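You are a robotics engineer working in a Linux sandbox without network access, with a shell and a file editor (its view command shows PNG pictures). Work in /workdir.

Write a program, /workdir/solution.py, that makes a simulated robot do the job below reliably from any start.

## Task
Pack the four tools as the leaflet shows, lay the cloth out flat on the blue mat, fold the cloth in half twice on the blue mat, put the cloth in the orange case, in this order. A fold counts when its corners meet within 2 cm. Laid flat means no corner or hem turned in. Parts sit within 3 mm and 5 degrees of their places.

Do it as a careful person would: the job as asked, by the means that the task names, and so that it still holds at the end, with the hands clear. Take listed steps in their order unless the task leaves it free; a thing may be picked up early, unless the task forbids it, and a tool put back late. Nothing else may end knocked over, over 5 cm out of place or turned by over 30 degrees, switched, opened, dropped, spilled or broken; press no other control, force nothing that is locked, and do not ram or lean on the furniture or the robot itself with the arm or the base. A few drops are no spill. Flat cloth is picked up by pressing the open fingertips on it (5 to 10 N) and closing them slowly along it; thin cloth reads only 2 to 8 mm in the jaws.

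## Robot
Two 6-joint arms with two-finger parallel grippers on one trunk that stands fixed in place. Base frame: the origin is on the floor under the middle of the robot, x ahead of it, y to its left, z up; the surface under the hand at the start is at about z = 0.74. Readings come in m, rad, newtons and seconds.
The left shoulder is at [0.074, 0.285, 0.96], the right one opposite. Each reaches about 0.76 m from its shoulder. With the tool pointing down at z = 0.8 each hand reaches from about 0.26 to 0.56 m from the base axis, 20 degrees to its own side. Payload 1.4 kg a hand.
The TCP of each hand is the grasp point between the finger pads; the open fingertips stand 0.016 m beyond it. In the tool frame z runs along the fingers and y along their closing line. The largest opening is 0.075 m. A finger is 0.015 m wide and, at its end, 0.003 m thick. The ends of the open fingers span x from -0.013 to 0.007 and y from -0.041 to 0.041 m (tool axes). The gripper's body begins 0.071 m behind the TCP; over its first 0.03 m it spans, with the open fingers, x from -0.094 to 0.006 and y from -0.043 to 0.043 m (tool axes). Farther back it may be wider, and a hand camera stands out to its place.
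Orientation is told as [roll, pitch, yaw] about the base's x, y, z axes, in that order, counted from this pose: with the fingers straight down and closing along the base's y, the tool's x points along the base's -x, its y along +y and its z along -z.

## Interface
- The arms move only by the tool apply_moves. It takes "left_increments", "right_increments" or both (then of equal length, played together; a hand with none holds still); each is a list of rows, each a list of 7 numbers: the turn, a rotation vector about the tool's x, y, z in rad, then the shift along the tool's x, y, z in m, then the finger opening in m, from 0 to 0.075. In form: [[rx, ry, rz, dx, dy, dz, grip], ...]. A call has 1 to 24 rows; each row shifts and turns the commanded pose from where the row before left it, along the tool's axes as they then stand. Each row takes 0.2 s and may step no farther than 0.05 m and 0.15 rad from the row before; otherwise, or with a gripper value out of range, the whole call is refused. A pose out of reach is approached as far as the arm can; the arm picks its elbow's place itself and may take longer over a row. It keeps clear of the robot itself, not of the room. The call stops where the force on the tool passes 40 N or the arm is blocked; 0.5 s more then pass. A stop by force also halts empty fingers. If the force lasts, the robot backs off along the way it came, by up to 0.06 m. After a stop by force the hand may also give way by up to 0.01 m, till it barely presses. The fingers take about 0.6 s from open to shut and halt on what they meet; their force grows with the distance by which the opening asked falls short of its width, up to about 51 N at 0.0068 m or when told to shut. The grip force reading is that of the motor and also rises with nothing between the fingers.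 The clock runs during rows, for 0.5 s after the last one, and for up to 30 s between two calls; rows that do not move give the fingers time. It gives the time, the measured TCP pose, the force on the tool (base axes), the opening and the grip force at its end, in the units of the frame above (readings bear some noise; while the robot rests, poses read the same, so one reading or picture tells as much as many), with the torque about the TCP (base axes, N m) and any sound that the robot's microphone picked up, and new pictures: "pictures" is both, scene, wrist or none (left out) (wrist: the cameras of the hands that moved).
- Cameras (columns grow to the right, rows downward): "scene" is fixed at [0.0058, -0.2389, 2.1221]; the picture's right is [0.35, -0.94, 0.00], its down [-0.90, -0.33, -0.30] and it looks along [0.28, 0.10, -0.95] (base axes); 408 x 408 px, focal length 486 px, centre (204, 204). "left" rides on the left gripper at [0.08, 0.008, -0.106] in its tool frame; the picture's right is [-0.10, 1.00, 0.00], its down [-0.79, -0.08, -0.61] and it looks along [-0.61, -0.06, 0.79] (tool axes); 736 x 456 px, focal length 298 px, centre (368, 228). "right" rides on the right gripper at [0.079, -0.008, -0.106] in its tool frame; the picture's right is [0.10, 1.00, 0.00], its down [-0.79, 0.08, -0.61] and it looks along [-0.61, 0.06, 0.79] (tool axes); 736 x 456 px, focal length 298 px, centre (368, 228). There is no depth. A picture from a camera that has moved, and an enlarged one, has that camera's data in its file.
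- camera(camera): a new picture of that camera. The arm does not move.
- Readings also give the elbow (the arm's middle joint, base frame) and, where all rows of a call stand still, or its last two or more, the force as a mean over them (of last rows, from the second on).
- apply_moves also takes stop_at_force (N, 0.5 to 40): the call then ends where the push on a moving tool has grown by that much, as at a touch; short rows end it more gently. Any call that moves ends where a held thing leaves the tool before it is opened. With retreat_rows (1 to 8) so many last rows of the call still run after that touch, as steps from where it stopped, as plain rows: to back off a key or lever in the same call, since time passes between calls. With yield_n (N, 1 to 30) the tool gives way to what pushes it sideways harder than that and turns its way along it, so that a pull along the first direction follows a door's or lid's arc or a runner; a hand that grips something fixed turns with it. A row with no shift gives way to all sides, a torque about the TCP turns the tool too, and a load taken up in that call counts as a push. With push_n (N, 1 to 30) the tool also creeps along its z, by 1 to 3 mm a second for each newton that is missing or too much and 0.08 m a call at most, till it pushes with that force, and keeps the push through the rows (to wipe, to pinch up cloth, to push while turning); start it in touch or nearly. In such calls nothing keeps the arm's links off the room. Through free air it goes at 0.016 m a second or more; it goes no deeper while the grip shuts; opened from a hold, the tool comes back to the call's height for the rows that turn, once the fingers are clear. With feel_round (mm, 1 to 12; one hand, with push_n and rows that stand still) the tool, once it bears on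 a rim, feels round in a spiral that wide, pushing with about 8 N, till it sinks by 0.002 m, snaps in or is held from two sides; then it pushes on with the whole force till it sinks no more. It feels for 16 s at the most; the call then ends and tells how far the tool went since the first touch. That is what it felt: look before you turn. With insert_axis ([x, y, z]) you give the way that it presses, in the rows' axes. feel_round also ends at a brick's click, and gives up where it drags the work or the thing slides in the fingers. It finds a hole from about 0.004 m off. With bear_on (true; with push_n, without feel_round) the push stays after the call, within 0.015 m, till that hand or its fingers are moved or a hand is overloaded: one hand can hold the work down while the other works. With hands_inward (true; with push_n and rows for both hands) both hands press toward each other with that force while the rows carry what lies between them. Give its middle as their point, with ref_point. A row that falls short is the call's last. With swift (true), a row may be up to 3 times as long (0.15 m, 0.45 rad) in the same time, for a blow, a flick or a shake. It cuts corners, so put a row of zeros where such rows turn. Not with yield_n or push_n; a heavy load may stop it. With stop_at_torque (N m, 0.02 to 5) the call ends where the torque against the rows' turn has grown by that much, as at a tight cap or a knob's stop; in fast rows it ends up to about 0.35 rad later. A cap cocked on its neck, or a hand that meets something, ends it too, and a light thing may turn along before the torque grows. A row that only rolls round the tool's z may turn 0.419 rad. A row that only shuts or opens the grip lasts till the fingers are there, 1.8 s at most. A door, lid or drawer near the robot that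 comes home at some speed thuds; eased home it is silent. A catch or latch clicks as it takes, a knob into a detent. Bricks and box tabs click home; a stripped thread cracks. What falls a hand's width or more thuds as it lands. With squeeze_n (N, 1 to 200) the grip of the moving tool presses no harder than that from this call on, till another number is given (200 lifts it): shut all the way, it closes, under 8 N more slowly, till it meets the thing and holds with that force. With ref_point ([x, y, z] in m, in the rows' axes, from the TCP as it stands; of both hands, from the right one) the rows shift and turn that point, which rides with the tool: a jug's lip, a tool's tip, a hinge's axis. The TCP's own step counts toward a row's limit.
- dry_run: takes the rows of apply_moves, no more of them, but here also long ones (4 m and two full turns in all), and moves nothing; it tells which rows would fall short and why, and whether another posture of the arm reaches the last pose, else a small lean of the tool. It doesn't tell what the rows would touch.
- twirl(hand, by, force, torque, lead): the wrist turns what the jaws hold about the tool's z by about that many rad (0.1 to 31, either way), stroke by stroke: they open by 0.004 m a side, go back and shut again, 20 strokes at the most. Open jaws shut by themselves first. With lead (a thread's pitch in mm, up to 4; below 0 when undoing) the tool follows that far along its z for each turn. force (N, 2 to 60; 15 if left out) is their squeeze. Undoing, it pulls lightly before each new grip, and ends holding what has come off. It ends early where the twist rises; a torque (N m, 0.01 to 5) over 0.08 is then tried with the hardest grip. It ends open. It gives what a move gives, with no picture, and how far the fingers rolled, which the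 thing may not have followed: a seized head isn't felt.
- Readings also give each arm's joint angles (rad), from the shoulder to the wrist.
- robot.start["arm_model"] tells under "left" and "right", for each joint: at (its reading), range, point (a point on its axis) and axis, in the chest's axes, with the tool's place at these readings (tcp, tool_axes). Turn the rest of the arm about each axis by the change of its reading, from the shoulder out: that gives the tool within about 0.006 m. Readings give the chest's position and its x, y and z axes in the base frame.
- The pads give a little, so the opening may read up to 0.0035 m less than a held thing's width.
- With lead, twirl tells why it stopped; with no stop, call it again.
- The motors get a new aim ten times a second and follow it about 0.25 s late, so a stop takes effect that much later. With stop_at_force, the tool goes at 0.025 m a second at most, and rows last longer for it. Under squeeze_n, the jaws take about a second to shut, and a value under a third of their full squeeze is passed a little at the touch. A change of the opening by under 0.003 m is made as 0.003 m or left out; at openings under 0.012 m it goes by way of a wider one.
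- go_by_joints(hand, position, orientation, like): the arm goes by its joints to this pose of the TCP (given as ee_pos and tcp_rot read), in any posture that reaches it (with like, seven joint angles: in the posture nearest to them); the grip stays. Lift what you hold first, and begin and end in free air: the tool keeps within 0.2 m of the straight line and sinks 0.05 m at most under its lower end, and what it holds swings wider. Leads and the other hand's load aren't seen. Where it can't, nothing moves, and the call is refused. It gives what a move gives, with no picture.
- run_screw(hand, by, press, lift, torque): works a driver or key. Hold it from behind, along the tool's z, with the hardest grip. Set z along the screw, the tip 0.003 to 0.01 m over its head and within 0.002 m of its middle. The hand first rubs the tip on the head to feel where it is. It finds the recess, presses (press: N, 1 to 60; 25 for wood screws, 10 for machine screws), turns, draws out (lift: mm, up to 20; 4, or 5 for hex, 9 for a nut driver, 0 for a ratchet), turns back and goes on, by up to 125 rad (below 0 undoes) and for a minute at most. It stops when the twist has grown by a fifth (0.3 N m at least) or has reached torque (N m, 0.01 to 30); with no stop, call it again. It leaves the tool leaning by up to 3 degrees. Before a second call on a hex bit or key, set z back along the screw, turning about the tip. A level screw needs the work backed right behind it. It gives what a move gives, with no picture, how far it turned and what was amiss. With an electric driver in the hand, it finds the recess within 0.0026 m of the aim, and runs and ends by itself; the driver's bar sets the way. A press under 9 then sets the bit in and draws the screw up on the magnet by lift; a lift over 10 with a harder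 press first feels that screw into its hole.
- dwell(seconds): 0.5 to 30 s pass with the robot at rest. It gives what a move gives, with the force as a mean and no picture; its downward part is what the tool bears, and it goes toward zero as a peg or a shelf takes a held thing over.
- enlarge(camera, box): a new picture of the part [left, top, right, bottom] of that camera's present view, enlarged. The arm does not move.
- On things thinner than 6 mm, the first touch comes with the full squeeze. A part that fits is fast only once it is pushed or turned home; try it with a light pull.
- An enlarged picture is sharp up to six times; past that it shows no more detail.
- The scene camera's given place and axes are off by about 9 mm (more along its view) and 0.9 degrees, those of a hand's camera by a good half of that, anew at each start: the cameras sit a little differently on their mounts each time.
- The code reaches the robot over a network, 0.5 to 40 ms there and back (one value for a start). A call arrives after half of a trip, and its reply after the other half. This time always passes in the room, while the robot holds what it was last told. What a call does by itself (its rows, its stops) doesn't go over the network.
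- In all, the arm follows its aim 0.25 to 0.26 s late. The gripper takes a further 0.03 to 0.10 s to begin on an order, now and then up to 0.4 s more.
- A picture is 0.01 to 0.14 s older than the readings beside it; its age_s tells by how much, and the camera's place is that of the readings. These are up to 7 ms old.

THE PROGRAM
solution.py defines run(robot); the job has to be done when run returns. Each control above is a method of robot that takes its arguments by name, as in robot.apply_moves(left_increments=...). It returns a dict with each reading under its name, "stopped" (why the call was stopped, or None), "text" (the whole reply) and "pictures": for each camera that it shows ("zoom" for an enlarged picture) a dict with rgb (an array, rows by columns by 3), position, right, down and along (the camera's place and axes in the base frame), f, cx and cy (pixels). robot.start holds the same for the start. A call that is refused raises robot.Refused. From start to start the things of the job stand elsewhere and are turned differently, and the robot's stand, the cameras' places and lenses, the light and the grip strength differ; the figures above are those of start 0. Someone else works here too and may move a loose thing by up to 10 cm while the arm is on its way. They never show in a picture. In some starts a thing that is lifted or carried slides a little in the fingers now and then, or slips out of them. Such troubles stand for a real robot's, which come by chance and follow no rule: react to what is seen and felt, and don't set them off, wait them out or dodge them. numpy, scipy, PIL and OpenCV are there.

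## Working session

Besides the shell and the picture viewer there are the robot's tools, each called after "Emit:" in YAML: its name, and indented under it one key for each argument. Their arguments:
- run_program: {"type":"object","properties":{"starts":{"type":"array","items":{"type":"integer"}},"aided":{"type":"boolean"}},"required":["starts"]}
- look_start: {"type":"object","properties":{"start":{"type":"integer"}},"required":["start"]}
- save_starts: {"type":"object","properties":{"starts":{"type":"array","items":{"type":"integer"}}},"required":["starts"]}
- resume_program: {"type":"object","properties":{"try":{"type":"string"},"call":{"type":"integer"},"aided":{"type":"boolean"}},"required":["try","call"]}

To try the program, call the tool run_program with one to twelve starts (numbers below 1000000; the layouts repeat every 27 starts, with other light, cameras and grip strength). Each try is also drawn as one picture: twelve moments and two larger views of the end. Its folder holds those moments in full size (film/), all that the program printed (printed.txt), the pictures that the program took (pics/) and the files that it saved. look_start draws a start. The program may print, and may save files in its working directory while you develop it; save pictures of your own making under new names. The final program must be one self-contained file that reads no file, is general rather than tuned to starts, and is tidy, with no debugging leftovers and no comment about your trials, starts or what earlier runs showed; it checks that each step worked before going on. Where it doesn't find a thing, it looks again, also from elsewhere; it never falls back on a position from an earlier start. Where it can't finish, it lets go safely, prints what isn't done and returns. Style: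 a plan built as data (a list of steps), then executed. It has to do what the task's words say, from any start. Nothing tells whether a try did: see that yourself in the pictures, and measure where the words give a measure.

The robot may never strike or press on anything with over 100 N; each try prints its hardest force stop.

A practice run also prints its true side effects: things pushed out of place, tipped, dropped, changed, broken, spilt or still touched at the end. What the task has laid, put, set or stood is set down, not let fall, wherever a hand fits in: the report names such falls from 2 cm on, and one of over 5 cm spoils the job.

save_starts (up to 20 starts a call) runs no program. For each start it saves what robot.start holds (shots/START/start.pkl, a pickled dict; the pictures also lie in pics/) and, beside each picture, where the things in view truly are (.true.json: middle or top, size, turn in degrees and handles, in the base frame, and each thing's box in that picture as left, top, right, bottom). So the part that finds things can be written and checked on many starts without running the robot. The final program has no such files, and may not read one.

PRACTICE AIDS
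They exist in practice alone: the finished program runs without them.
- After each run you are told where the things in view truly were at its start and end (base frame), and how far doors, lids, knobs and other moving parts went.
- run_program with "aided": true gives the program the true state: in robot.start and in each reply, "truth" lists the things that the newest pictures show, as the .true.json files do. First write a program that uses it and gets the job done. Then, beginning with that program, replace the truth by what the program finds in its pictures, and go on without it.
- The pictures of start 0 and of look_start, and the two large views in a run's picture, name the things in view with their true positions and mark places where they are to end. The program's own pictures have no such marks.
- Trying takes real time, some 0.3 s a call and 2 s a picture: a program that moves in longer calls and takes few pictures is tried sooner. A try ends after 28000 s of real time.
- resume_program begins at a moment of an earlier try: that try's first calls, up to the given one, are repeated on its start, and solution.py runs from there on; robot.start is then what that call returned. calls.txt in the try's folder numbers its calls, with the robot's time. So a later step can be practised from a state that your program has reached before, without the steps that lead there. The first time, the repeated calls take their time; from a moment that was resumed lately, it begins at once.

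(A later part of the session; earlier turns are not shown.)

```bash
cd /workdir/dev; wc -l src/*.py x0.py e19.py; cat e19.py; cat x0.py
```

```text
   66 src/05_dbg.py
  188 src/10_geometry.py
   85 src/15_shapes.py
  205 src/20_vision.py
  129 src/30_arm.py
  314 src/40_rig.py
  121 src/60_sheet.py
  425 src/70_cloth.py
   68 src/75_fold.py
   41 x0.py
   15 e19.py
 1657 total
def one(rig,h,m,hd,w,F,tilt=0.0,rows=1,lift=0.04,tag=''):
    poses={h:Pinch(h,m,AHEAD).pose(np.array(m),hd,tilt)};p,R=poses[h];a=rig.arms[h]
    rig.travel({h:(p+0.03*UP,R,w)})
    press_down(rig,poses,F,True);f=a.force.round(1);t=a.tip
    rig.look(h,learn=False)
    ok=rig.follow({h:[(*a.command,g) for g in np.linspace(w,0,rows+1)[1:]]},rest=2);w1=a.opening
    rig.shift([h],lift*UP,step=0.02,rest=1);rig.look(h,learn=False)
    print(tag,h,'F',F,f,'tip',(t*1000).round(),ok,w1,a.opening,(np.array(DBG.truth['cloth']['own_corners'])*1000).round().astype(int).tolist())
def down(rig,h):
    rig.shift([h],(MAT_Z+0.006-rig.arms[h].tip[2])*UP,step=0.02);rig.set_grip(h,0.04,rest=1);rig.shift([h],0.06*UP)
def run(robot):
    rig,ex=find_state(robot)
    rig.park('left')
    one(rig,'right',[0.312,-0.025],0,0.066,20);down(rig,'right');rig.park('right')
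    one(rig,'left',[0.316,0.18],0,0.066,28);down(rig,'left')
import glob as _glob
def cached(rig,robot):
    for f in sorted(_glob.glob('/workdir/runs/*/calib*.pkl'))[::-1]+_glob.glob('/workdir/runs/011_start*/state0028.pkl'):
        st=_thaw(_pickle.load(open(f,'rb')))
        if np.allclose(st['scene']['position'],robot.start['pictures']['scene']['position']):
            for h,a in rig.arms.items():
                for k in('model','spread','sightings'): setattr(a,k,st['arms'][h][k])
            rig.mat=st['rig']['mat'];DBG.truth.update({**st['truth'],**DBG.truth});return True
def find_state(robot):
    best=None
    for f in sorted(_glob.glob('/workdir/runs/*/state*.pkl'))[::-1][:600]:
        st=_pickle.load(open(f,'rb'))
        d=sum(norm(st['arms'][h]['reading'][0]-robot.start[h+'_ee_pos']) for h in SIDE)+abs(st.get('t',robot.start['time_s'])-robot.start['time_s'])*0.002
        if d<0.003 and (best is None or d<best[0]): best=d,f
    print(best[1][-32:]);return DBG.resume(robot,best[1])
def resync(rig):
    for h,a in rig.arms.items():
        p,R=a.reading;r=rig.robot.go_by_joints(hand=h,position=[float(x) for x in p],orientation=[float(x) for x in Rotation.from_matrix(R@DOWN).as_euler('xyz')]);a.command=(p,R);a.read(r)
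def blocks(rig):
    rig.blocks.pop('case',None);T=DBG.truth;l=T['case leaflet'];rig.blocks['leaflet']=Block([*l['centre'][:2],np.radians(l['yaw']+90)],(0.0965,0.21),1.005,lean=0.4)
    c=np.array(T['service case']['centre'][:2])
    for k,(d,h) in enumerate((((0,.104),(.143,.002)),((0,-.104),(.143,.002)),((-.141,0),(.002,.106)),((.104,0),(.039,.106)))): rig.blocks['case%d'%k]=Block([*(c+d),0],h,0.776)
    rig.blocks['packed']=Block([c[0]+0.102,c[1],0],(0.026,0.095),0.85)
    rig.blocks['tray']=Block([rig.mat[0]+0.02,rig.mat[1]+0.585,0],(0.085,0.065),0.77)
    rig.blocks.pop('tools',None)
    for n,r,t in(('screen spray',0.018,0.847),('module puller',0.03,0.805),('dusting brush',0.021,0.83),('pocket torch',0.014,0.825)):
        if n in T: rig.blocks[n]=Block([*T[n]['centre'][:2],0],(0,0),t,radius=r)
VIEWS=[[0.41, 0.04, 0.9, 0.27, 0.5, -0.08],[0.35, 0.15, 0.9, 1.16, 0.52, 0.67],[0.36, 0.34, 0.89, -0.09, -0.21, 0.6],[0.3, 0.19, 0.95, 1.44, -0.1, 0.42],[0.5, 0.26, 0.95, 0.73, 0.24, 0.95],[0.39, 0.3, 0.9, 1.43, 0.63, -0.62]]
def park0(rig,h): rig.park(h)
def calibrate0(rig,robot,hands=('right','left')):
    rig.mat=m=find_mat([View(robot.start['pictures'][c]) for c in('scene','left','right')])
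    if DBG.truth: rig.mat=m=np.r_[DBG.truth['blue mat']['top'][:2],0]
    for h in SIDE: rig.look(h)
    park0(rig,'left')
    for h in hands:
        s=SIDE[h]
        for c in VIEWS:
            rig.travel({h:([c[0]+0.5*(m[0]-0.41),m[1]*0.8+s*c[1],c[2]],aim(-s*c[3],c[4],0,-s*c[5]),None)},rest=1)
            rig.look(h)
        if h!=hands[-1]: park0(rig,h)
    DBG.dump('calib',dict(arms={h:vars(a) for h,a in rig.arms.items()},rig=dict(mat=rig.mat),truth=DBG.truth,scene=dict(position=DBG.scene['position'])))
```

```bash
cd /workdir/dev; cat src/10_geometry.py src/15_shapes.py src/20_vision.py
```

```text
"""Pack the service case, spread the cloth, fold it twice and put it in the case."""
import functools
import itertools
import re

import cv2
import numpy as np
from scipy import ndimage, optimize
from scipy.spatial import cKDTree
from scipy.spatial.transform import Rotation

TABLE_Z = 0.740
MAT_Z = 0.742
MAT_HALF = np.array([0.200, 0.205])
OPEN = 0.075
TIP = 0.016
UP = np.array([0.0, 0.0, 1.0])
SIDE = {"left": 1, "right": -1}
OTHER = {"left": "right", "right": "left"}


class Trouble(Exception):
    """A step did not have the wanted result."""


# ---------------------------------------------------------------- geometry

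DOWN = np.diag([-1.0, 1.0, -1.0])


def rot(axis, angle):
    """The rotation about the x, y or z axis (0, 1, 2) by an angle, or one for each of many angles."""
    i, j = (axis + 1) % 3, (axis + 2) % 3
    R = np.zeros(np.shape(angle) + (3, 3))
    R[..., axis, axis] = 1
    R[..., i, i] = R[..., j, j] = np.cos(angle)
    R[..., j, i], R[..., i, j] = np.sin(angle), -np.sin(angle)
    return R


rot_x, rot_y, rot_z = (functools.partial(rot, axis) for axis in range(3))


def exp_rot(v):
    return cv2.Rodrigues(np.array(v, float))[0]


def log_rot(R):
    return Rotation.from_matrix(R).as_rotvec()


def aim(heading=0.0, tilt=0.0, bank=0.0, spin=0.0):
    """Tool axes with the fingers' wide side to a heading, tilted from the vertical toward it and banked to its left."""
    return rot_z(heading) @ rot_y(-np.asarray(tilt)) @ rot_x(bank) @ rot_z(spin) @ DOWN


def attitude(R):
    """The heading, tilt and bank of tool axes."""
    M = R @ DOWN
    return np.array([bearing(M[:, 0]), np.arcsin(np.clip(M[2, 0], -1, 1)), np.arctan2(M[2, 1], M[2, 2])])


def turned(R, v):
    return (R @ np.asarray(v)[..., None])[..., 0]


def parts(v):
    """The components of a vector or of many vectors, one by one."""
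    return np.moveaxis(np.asarray(v, float), -1, 0)


def norm(v):
    return np.linalg.norm(v, axis=-1)


def unit(v):
    v = np.asarray(v, float)
    return v / (norm(v)[..., None] + 1e-12)


def at(xy, z):
    """The point or points xy at the height z."""
    xy = np.asarray(xy, float)[..., :2]
    return np.concatenate([xy, np.broadcast_to(np.asarray(z, float)[..., None], xy.shape[:-1] + (1,))], -1)


def bearing(v):
    return np.arctan2(*parts(v)[1::-1])


def along(angle):
    return np.stack([np.cos(angle), np.sin(angle)], -1)


def left_of(v):
    return np.stack([-v[..., 1], v[..., 0]], -1)


def wrap(angle, period=2 * np.pi):
    return (angle + period / 2) % period - period / 2


def place(pose, points):
    """Points of a thing that stands at pose = (x, y, yaw), in the base frame."""
    points = np.asarray(points, float)
    n = points.shape[-1]
    return points @ rot_z(pose[2])[:n, :n].T + np.array([pose[0], pose[1], 0.0])[:n]


def rectangle(half):
    return np.array([[-1, -1], [1, -1], [1, 1], [-1, 1]]) * np.asarray(half)


def minimise(cost, seeds, spread, rounds=5, count=100):
    """Search at random around the best so far; cost rates many candidates at once. Gives the best one."""
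    draw = np.random.default_rng(0).standard_normal
    tried = np.array(seeds, float)
    for shrink in np.geomspace(1, 0.12, rounds):
        best = tried[np.argsort(cost(tried))[:4]]
        around = best[np.arange(count) % len(best)]
        tried = np.concatenate([best, around + shrink * np.asarray(spread) * draw(around.shape)])
    return tried[np.argmin(cost(tried))]


# -------------------------------------------------------------- kinematics

JOINT_LOW = np.array([-2.583, -1.536, 0.035, -1.536, 0.035, -2.059])
JOINT_HIGH = np.array([3.019, 2.059, 3.054, 1.536, 3.107, 2.059])
UPPER_ARM, FOREARM, WRIST = 0.264, np.array([0.245, 0.0, 0.06]), 0.074
WRIST_TO_TCP = np.array([0.044, 0.0, 0.1663])


def shoulder(hand):
    return np.array([0.06, 0.3 * SIDE[hand], 0.96])


def forward(hand, q):
    """TCP position, tool axes, and a point on and the direction of each joint's axis, of one posture or many."""
    s, q = SIDE[hand], parts(q)
    R = rot_z(-s * q[0])
    points, axes = [np.broadcast_to(shoulder(hand), R.shape[:-1])], [-s * R[..., 2]]
    for link, turn in (([0.02, 0, 0], q[1]), ([0, 0, UPPER_ARM], q[2] - np.pi / 2), (FOREARM, q[3] - np.pi / 2)):
        points.append(points[-1] + R @ link)
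        axes.append(R[..., 1])
        R = R @ rot_y(turn)
    points += [points[-1] - WRIST * R[..., 2]] * 2
    axes.append(s * R[..., 0])
    R = R @ rot_x(s * (q[4] - np.pi / 2))
    axes.append(s * R[..., 2])
    R = R @ rot_z(s * q[5]) @ DOWN
    return points[-1] + R @ WRIST_TO_TCP, R, np.stack(points, -2), np.stack(axes, -2)


def inverse(hand, p, R):
    """Elbow-up joint angles for one tool pose or many; one that is too far gets an overstretched elbow."""
    s = SIDE[hand]
    w = p - R @ WRIST_TO_TCP - shoulder(hand)
    heading = bearing(w)
    M = rot_z(-heading) @ R @ DOWN
    pitch = np.arctan2(M[..., 0, 2], M[..., 2, 2])
    x = norm(w[..., :2]) - 0.02 + WRIST * np.sin(pitch)
    z = w[..., 2] + WRIST * np.cos(pitch)
    fore = norm(FOREARM)
    wanted = (x * x + z * z - UPPER_ARM ** 2 - fore ** 2) / (2 * UPPER_ARM * fore)
    c = np.clip(wanted, -1, 1)
    bend = np.arccos(c)
    lift = np.arctan2(x, z) - np.arctan2(fore * np.sin(bend), UPPER_ARM + fore * c)
    elbow = bend + np.arctan2(FOREARM[2], FOREARM[0]) + c - wanted
    return np.stack([-s * heading, lift, elbow, pitch + np.pi - lift - elbow,
                     np.pi / 2 - s * np.arcsin(np.clip(M[..., 1, 2], -1, 1)),
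                     s * np.arctan2(M[..., 1, 0], M[..., 1, 1])], -1)


def joint_room(q):
    """How far a posture is from the nearest joint limit and from the stretched elbow."""
    return np.minimum(np.minimum(q - JOINT_LOW, JOINT_HIGH - q).min(-1), (q[..., 2] - 0.40) / 2)


def gravity_torque(hand, q):
    p, R, points, axes = forward(hand, q)
    base, upper, elbow, fore, wrist, _ = np.moveaxis(points, -2, 0)
    centres = np.stack([base, (upper + elbow) / 2, (elbow + fore) / 2, wrist, wrist + 0.03 * R[..., 2],
                        p + R @ [-0.035, 0, -0.1]], -2)
    borne = np.triu(np.ones((6, 6))) * -9.81 * np.array([0, 1.2, 1.0, 0.45, 0.4, 0.7])
    lever = borne @ centres - points * borne.sum(1)[:, None]
    return lever[..., 1] * axes[..., 0] - lever[..., 0] * axes[..., 1]


# ------------------------------------------------------------------ shapes

def box(xs, ys, zs):
    return np.array([[x, y, z] for x in xs for y in ys for z in zs], float)


# Cross-sections of a finger: z, least x, greatest x, thickness.
FINGER = ((0.016, -0.007, 0.008, 0.003), (0.0, -0.013, 0.008, 0.006), (-0.02, -0.030, 0.008, 0.012),
          (-0.036, -0.055, 0.008, 0.019), (-0.048, -0.094, 0.008, 0.024), (-0.064, -0.094, 0.008, 0.028))
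HAND_BODY = [box((-0.094, 0.004), (-0.045, 0.045), (-0.058, -0.075)),
             box((-0.090, 0.000), (-0.043, 0.043), (-0.075, -0.098)),
             box((-0.075, -0.013), (-0.031, 0.031), (-0.098, -0.200))]
HAND_CAMERA = [box((-0.020, 0.080), (-0.012, 0.012), (-0.115, -0.130)),
               box((0.070, 0.104), (-0.022, 0.022), (-0.103, -0.138))]
HAND_BALLS = np.array([[0, 0, 0.004, 0.013], [-0.008, 0, -0.018, 0.018], [-0.02, 0, -0.042, 0.026],
                       [-0.048, 0, -0.05, 0.02], [-0.078, 0.02, -0.056, 0.016], [-0.078, -0.02, -0.056, 0.016],
                       [-0.044, 0, -0.125, 0.034], [-0.044, 0, -0.16, 0.038], [0.087, 0, -0.12, 0.024]]
                      + [[x, 0, -0.122, 0.014] for x in (0, 0.028, 0.056)]
                      + [[x, y, -0.078, 0.024] for x in (-0.076, -0.045, -0.012) for y in (-0.024, 0.024)])
WRIST_BALLS = np.array([[-0.039, 0, 0, 0.046], [0, 0, 0, 0.038], [0, 0, 0.04, 0.035]]
                       + [[x, y, 0.07, 0.024] for x, y in ((0.016, 0), (-0.016, 0), (0, 0.016), (0, -0.016))])
BALL_RADII = np.r_[HAND_BALLS[:, 3], WRIST_BALLS[:, 3], [0.05] * 13]
HAND_CORNERS = np.vstack([box((-0.094, 0.008), (-0.05, 0.05), (-0.05,)), HAND_CAMERA[1]])
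PLATFORM = box((-0.155, 0.155), (-0.47, 0.47), (0.79, 0.865))
LATTICE = np.array([np.einsum("i,j,k->ijk", [1 - a, a], [1 - b, b], [1 - c, c]).ravel()
                    for a, b, c in box(np.linspace(0, 1, 4), (0, 0.5, 1), (0, 0.5, 1))])


def finger_solids(opening):
    solids = []
    for side in (-1, 1):
        rings = [box((low, high), (side * opening / 2, side * (opening / 2 + thick)), (z,))
                 for z, low, high, thick in FINGER]
        solids += [np.stack(pair, 1).reshape(8, 3) for pair in zip(rings, rings[1:])]
    return solids


@functools.lru_cache(maxsize=None)
def hand_points(opening_mm):
    return np.vstack([LATTICE @ solid for solid in finger_solids(opening_mm / 1000) + HAND_BODY + HAND_CAMERA])


def carried(points, p, R):
    """Points given in the tool frame, at one tool pose or at each of many."""
    return points @ R.swapaxes(-1, -2) + p[..., None, :]


def link_balls(p, R, joints, axes):
    """Centres of the balls that cover an arm from its fingertips to its shoulder."""
    _, upper, elbow, fore, wrist, _ = np.moveaxis(joints, -2, 0)
    down, side = (wrist - fore) / WRIST, axes[..., 3, :]
    return np.concatenate([carried(HAND_BALLS[:, :3], p, R),
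                           carried(WRIST_BALLS[:, :3], wrist, np.stack([down, side, np.cross(down, side)], -1)),
                           np.linspace(fore, elbow, 8, axis=-2), np.linspace(elbow, upper, 6, axis=-2)[..., 1:, :]], -2)


def ball_gap(first, second, radii):
    """The least gap between two sets of balls, given the sums of their radii."""
    first, second = first.astype(np.float32), second.astype(np.float32)
    squares = (first ** 2).sum(-1)[..., None] + (second ** 2).sum(-1)[..., None, :] - 2 * first @ second.swapaxes(-1, -2)
    return (np.sqrt(np.abs(squares)) - np.float32(radii)).min((-1, -2))


class Block:
    """An upright obstacle: a box at pose (x, y, yaw), rounded by radius; its -x face may lean back."""

    def __init__(self, pose, half, top, bottom=TABLE_Z, radius=0.0, lean=0.0):
        self.pose, self.half, self.top, self.bottom = np.array(pose, float), np.array(half, float), top, bottom
        self.radius, self.lean = radius, lean

    def distance(self, points):
        local = (points[..., :2] - self.pose[:2]) @ rot_z(self.pose[2])[:2, :2]
        z = points[..., 2]
        beyond = np.abs(local) - self.half
        if self.lean:
            face = (-self.half[0] - local[..., 0]) * np.cos(self.lean) + (z - self.bottom) * np.sin(self.lean)
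            beyond[..., 0] = np.maximum(beyond[..., 0], face)
        flat = norm(np.maximum(beyond, 0)) + np.minimum(beyond.max(-1), 0) - self.radius
        rise = np.maximum(z - self.top, self.bottom - z)
        return np.hypot(np.maximum(flat, 0), np.maximum(rise, 0)) + np.minimum(np.maximum(flat, rise), 0)



BODY = [Block((0, 0, 0), (0.155, 0.47), 0.865, 0.79), Block((0, 0, 0), (0.11, 0.17), 1.05, 0.79)]

# ---------------------------------------------------------------- pictures

class View:
    """A picture with the best known pose of its camera."""

    def __init__(self, picture, gain=None):
        rgb = picture["rgb"].astype(np.float32)
        self.gain = white_balance(rgb) if gain is None else gain
        self.rgb = cv2.GaussianBlur(rgb * self.gain, (0, 0), 0.7)
        self.size = np.array(rgb.shape[1::-1])
        self.f = float(picture["f"])
        self.centre = np.array([picture["cx"], picture["cy"]], float) - 0.5
        self.p = np.array(picture["position"], float)
        self.R = Rotation.from_matrix(np.array([picture[k] for k in ("right", "down", "along")]).T).as_matrix()
        self.blocked = np.zeros(rgb.shape[:2], bool)

    def pixels(self, points):
        x = (np.asarray(points) - self.p) @ self.R
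        return self.f * x[..., :2] / np.maximum(x[..., 2:], 1e-3) + self.centre

    def sight(self, pixels):
        """Lines of sight in the camera's axes, with a depth of one."""
        return at((np.asarray(pixels, float) - self.centre) / self.f, 1.0)

    def on_level(self, pixels, z):
        rays = self.sight(pixels) @ self.R.T
        return self.p + rays * ((z - self.p[2]) / np.minimum(rays[..., 2], -1e-3))[..., None]

    def sample(self, image, pixels, outside=0.0):
        where = [pixels[..., 1], pixels[..., 0]]
        if image.ndim == 3:
            return np.stack([self.sample(image[..., k], pixels, outside) for k in range(image.shape[2])], -1)
        return ndimage.map_coordinates(image.view(np.uint8) if image.dtype == bool else image, where,
                                       output=np.float32, order=1, cval=outside)

    def free(self, pixels):
        return self.sample(self.blocked, pixels, 1.0) < 0.01

    def shadow(self, solids):
        """The mask of the pixels that convex solids cover."""
        mask = np.zeros(self.size[::-1], np.uint8)
        for solid in solids:
            depth = (solid - self.p) @ self.R[:, 2] - 0.005
            front, back = np.flatnonzero(depth > 0), np.flatnonzero(depth <= 0)
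            cuts = [solid[i] + (solid[j] - solid[i]) * depth[i] / (depth[i] - depth[j]) for i in front for j in back]
            if len(front):
                corners = np.clip(self.pixels(np.vstack([solid[front]] + cuts)), -3e4, 3e4)
                cv2.fillConvexPoly(mask, cv2.convexHull(np.round(corners).astype(np.int32)), 1)
        return mask > 0

    def shift(self, twist):
        self.p = self.p + twist[:3]
        self.R = exp_rot(twist[3:]) @ self.R


def white_balance(rgb):
    """Channel gains that make the table and the walls a neutral grey."""
    px = rgb[::4, ::4].reshape(-1, 3)
    px = px[(px.min(1) > 60) & (px.max(1) < 245)]
    gain = np.ones(3, np.float32)
    for spread in (0.3, 0.15):
        scaled = px * gain
        grey = px[np.ptp(scaled, axis=1) < spread * scaled.max(1)]
        if len(grey) > 50:
            gain = 1 / np.median(grey / grey.mean(1, keepdims=True), 0)
    return gain.astype(np.float32)


def contrast(a, b):
    return (a - b) / (a + b + 10)


def is_mat(rgb):
    r, g, b = np.moveaxis(rgb, -1, 0)
    return (contrast(b, r) > 0.22) & (contrast(g, r) > 0.09) & (b > 40)


def is_table(rgb):
    return (rgb.min(-1) > 62) & (np.ptp(rgb, axis=-1) < 0.22 * rgb.max(-1))


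def is_cloth(rgb):
    r, g, b = np.moveaxis(rgb, -1, 0)
    return (contrast(g, b) > 0.2) & (g > 0.72 * r) & (g < 1.15 * r)


def is_yellowish(rgb):
    r, g, b = np.moveaxis(rgb, -1, 0)
    return (g > 1.5 * b) & (g > 0.6 * r)


def is_orange(rgb):
    r, g, b = np.moveaxis(rgb, -1, 0)
    return (contrast(r, b) > 0.25) & (g < 0.7 * r) & (g - b > 0.14 * (r - b))


def grown(mask, pixels):
    """A mask grown by so many pixels, or shrunk if they are below zero."""
    size = 2 * int(round(abs(pixels))) + 1
    disc = cv2.getStructuringElement(cv2.MORPH_ELLIPSE, (size, size))
    return (cv2.dilate if pixels > 0 else cv2.erode)(mask.astype(np.uint8), disc) > 0


def patches(mask, least):
    """The connected patches of a mask with at least so many pixels, largest first."""
    count, labels, stats, _ = cv2.connectedComponentsWithStats(mask.astype(np.uint8))
    order = sorted(range(1, count), key=lambda i: -stats[i, 4])
    return [labels == i for i in order if stats[i, 4] >= least]


def outline(mask, step=1):
    """Outer boundary pixels of a mask and their outward normals."""
    contours, _ = cv2.findContours(mask.astype(np.uint8), cv2.RETR_EXTERNAL, cv2.CHAIN_APPROX_NONE)
    if not contours:
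        return np.zeros((0, 2)), np.zeros((0, 2))
    points = np.vstack([c[::step, 0] for c in contours])
    soft = cv2.GaussianBlur(mask.astype(np.float32), (0, 0), 2.5)
    slope = np.dstack([cv2.Sobel(soft, cv2.CV_32F, 1, 0), cv2.Sobel(soft, cv2.CV_32F, 0, 1)])
    return points.astype(float), -unit(slope[points[:, 1], points[:, 0]])


def steepest(profiles, offsets):
    """Where along each profile its values fall fastest, and by how much they fall there."""
    fall = profiles[:, :-1] - profiles[:, 1:]
    middles = (offsets[:-1] + offsets[1:]) / 2
    near = np.abs(middles - middles[fall.argmax(1)][:, None]) <= 4 * (offsets[1] - offsets[0])
    weights = np.maximum(fall - 0.3 * fall.max(1, keepdims=True), 0) * near
    return weights @ middles / (weights.sum(1) + 1e-9), (fall * near).sum(1)


def mat_border(view):
    """Pixels where the mat meets the bare table, and their outward normals."""
    mask = sum(patches(is_mat(view.rgb) & ~view.blocked, 600), np.zeros(view.blocked.shape, int))
    points, normals = outline(mask, 3)
    offsets = np.arange(-5, 5.1, 0.5)
    line = points[:, None] + offsets[:, None] * normals[:, None]
    colours = view.sample(view.rgb, line)
    good = is_table(colours[:, -3:].mean(1)) & view.free(line).all(1)
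    shift, _ = steepest(colours[..., 2] - colours[..., 0], offsets)
    return (points + shift[:, None] * normals)[good], normals[good]


def border_on_table(view, border):
    points, normals = border
    spots = view.on_level(points, MAT_Z)[:, :2]
    ahead = view.on_level(points + left_of(normals), MAT_Z)[:, :2]
    return spots, left_of(unit(ahead - spots))


def find_mat(views):
    """The mat's rough pose (x, y, yaw), or None if too little of its border is in view."""
    spots, normals = map(np.vstack, zip(*[border_on_table(v, mat_border(v)) for v in views]))
    near = norm(spots) < 1.0
    spots, normals = spots[near], normals[near]
    if len(spots) < 40:
        return None
    yaw = np.angle(np.exp(4j * np.arctan2(normals[:, 1], normals[:, 0])).sum()) / 4
    middle = []
    for axis, half in zip((along(yaw), left_of(along(yaw))), MAT_HALF):
        facing = normals @ axis
        votes = (spots @ axis - np.sign(facing) * half)[np.abs(facing) > 0.97]
        if len(votes) < 15:
            return None
        support = (np.abs(votes - votes[:, None]) < 0.02).sum(1)
        middle.append(np.median(votes[np.abs(votes - votes[support.argmax()]) < 0.05]))
    return np.r_[place((0, 0, yaw), middle), yaw]


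def line_misfit(view, sights, starts, ends):
    """Distances (px) of lines of sight from projected edges, and their slopes by the camera's twist."""
    plane = np.cross(starts - view.p, ends - view.p)
    scale = view.f / norm((plane @ view.R)[:, :2])
    rays = sights @ view.R.T
    slopes = np.hstack([np.cross(rays, ends - starts), np.cross(rays, plane)])
    return (plane * rays).sum(1) * scale, slopes * scale[:, None]


def register(view, mat, spread):
    """Move a view's camera till the mat's border fits; spread is the covariance of its pose before.

    Returns the information matrix and the gradient that the border gives, or None.
    """
    border = mat_border(view)
    if len(border[0]) < 25:
        return None
    corners = at(place(mat, rectangle(MAT_HALF)), MAT_Z)
    outward = -left_of(unit(np.roll(corners, -1, 0) - corners)[:, :2])
    sights = view.sight(border[0])
    prior, moved, before = np.linalg.inv(spread), np.zeros(6), (view.p, view.R)
    first = 3 * view.f * np.sqrt(np.trace(spread[3:, 3:]))
    for scale in np.r_[np.geomspace(max(first / 2, 2), 1, 8), 1, 1]:
        spots, normals = border_on_table(view, border)
        side = (normals @ outward.T).argmax(1)
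        misfit, slopes = line_misfit(view, sights, corners[side], corners[(side + 1) % 4])
        weights = ((normals * outward[side]).sum(1) > 0.9) / (1 + (misfit / scale) ** 2) ** 2 / (1.5 * scale) ** 2
        information, gradient = slopes.T @ (slopes * weights[:, None]), slopes.T @ (weights * misfit)
        step = -np.linalg.solve(information + prior, gradient + prior @ moved)
        view.shift(step)
        moved += step
    if (np.abs(misfit) < 1).sum() < max(25, 0.4 * len(misfit)) or moved @ prior @ moved > 60:
        view.p, view.R = before
        return None
    return information, gradient + information @ step
```

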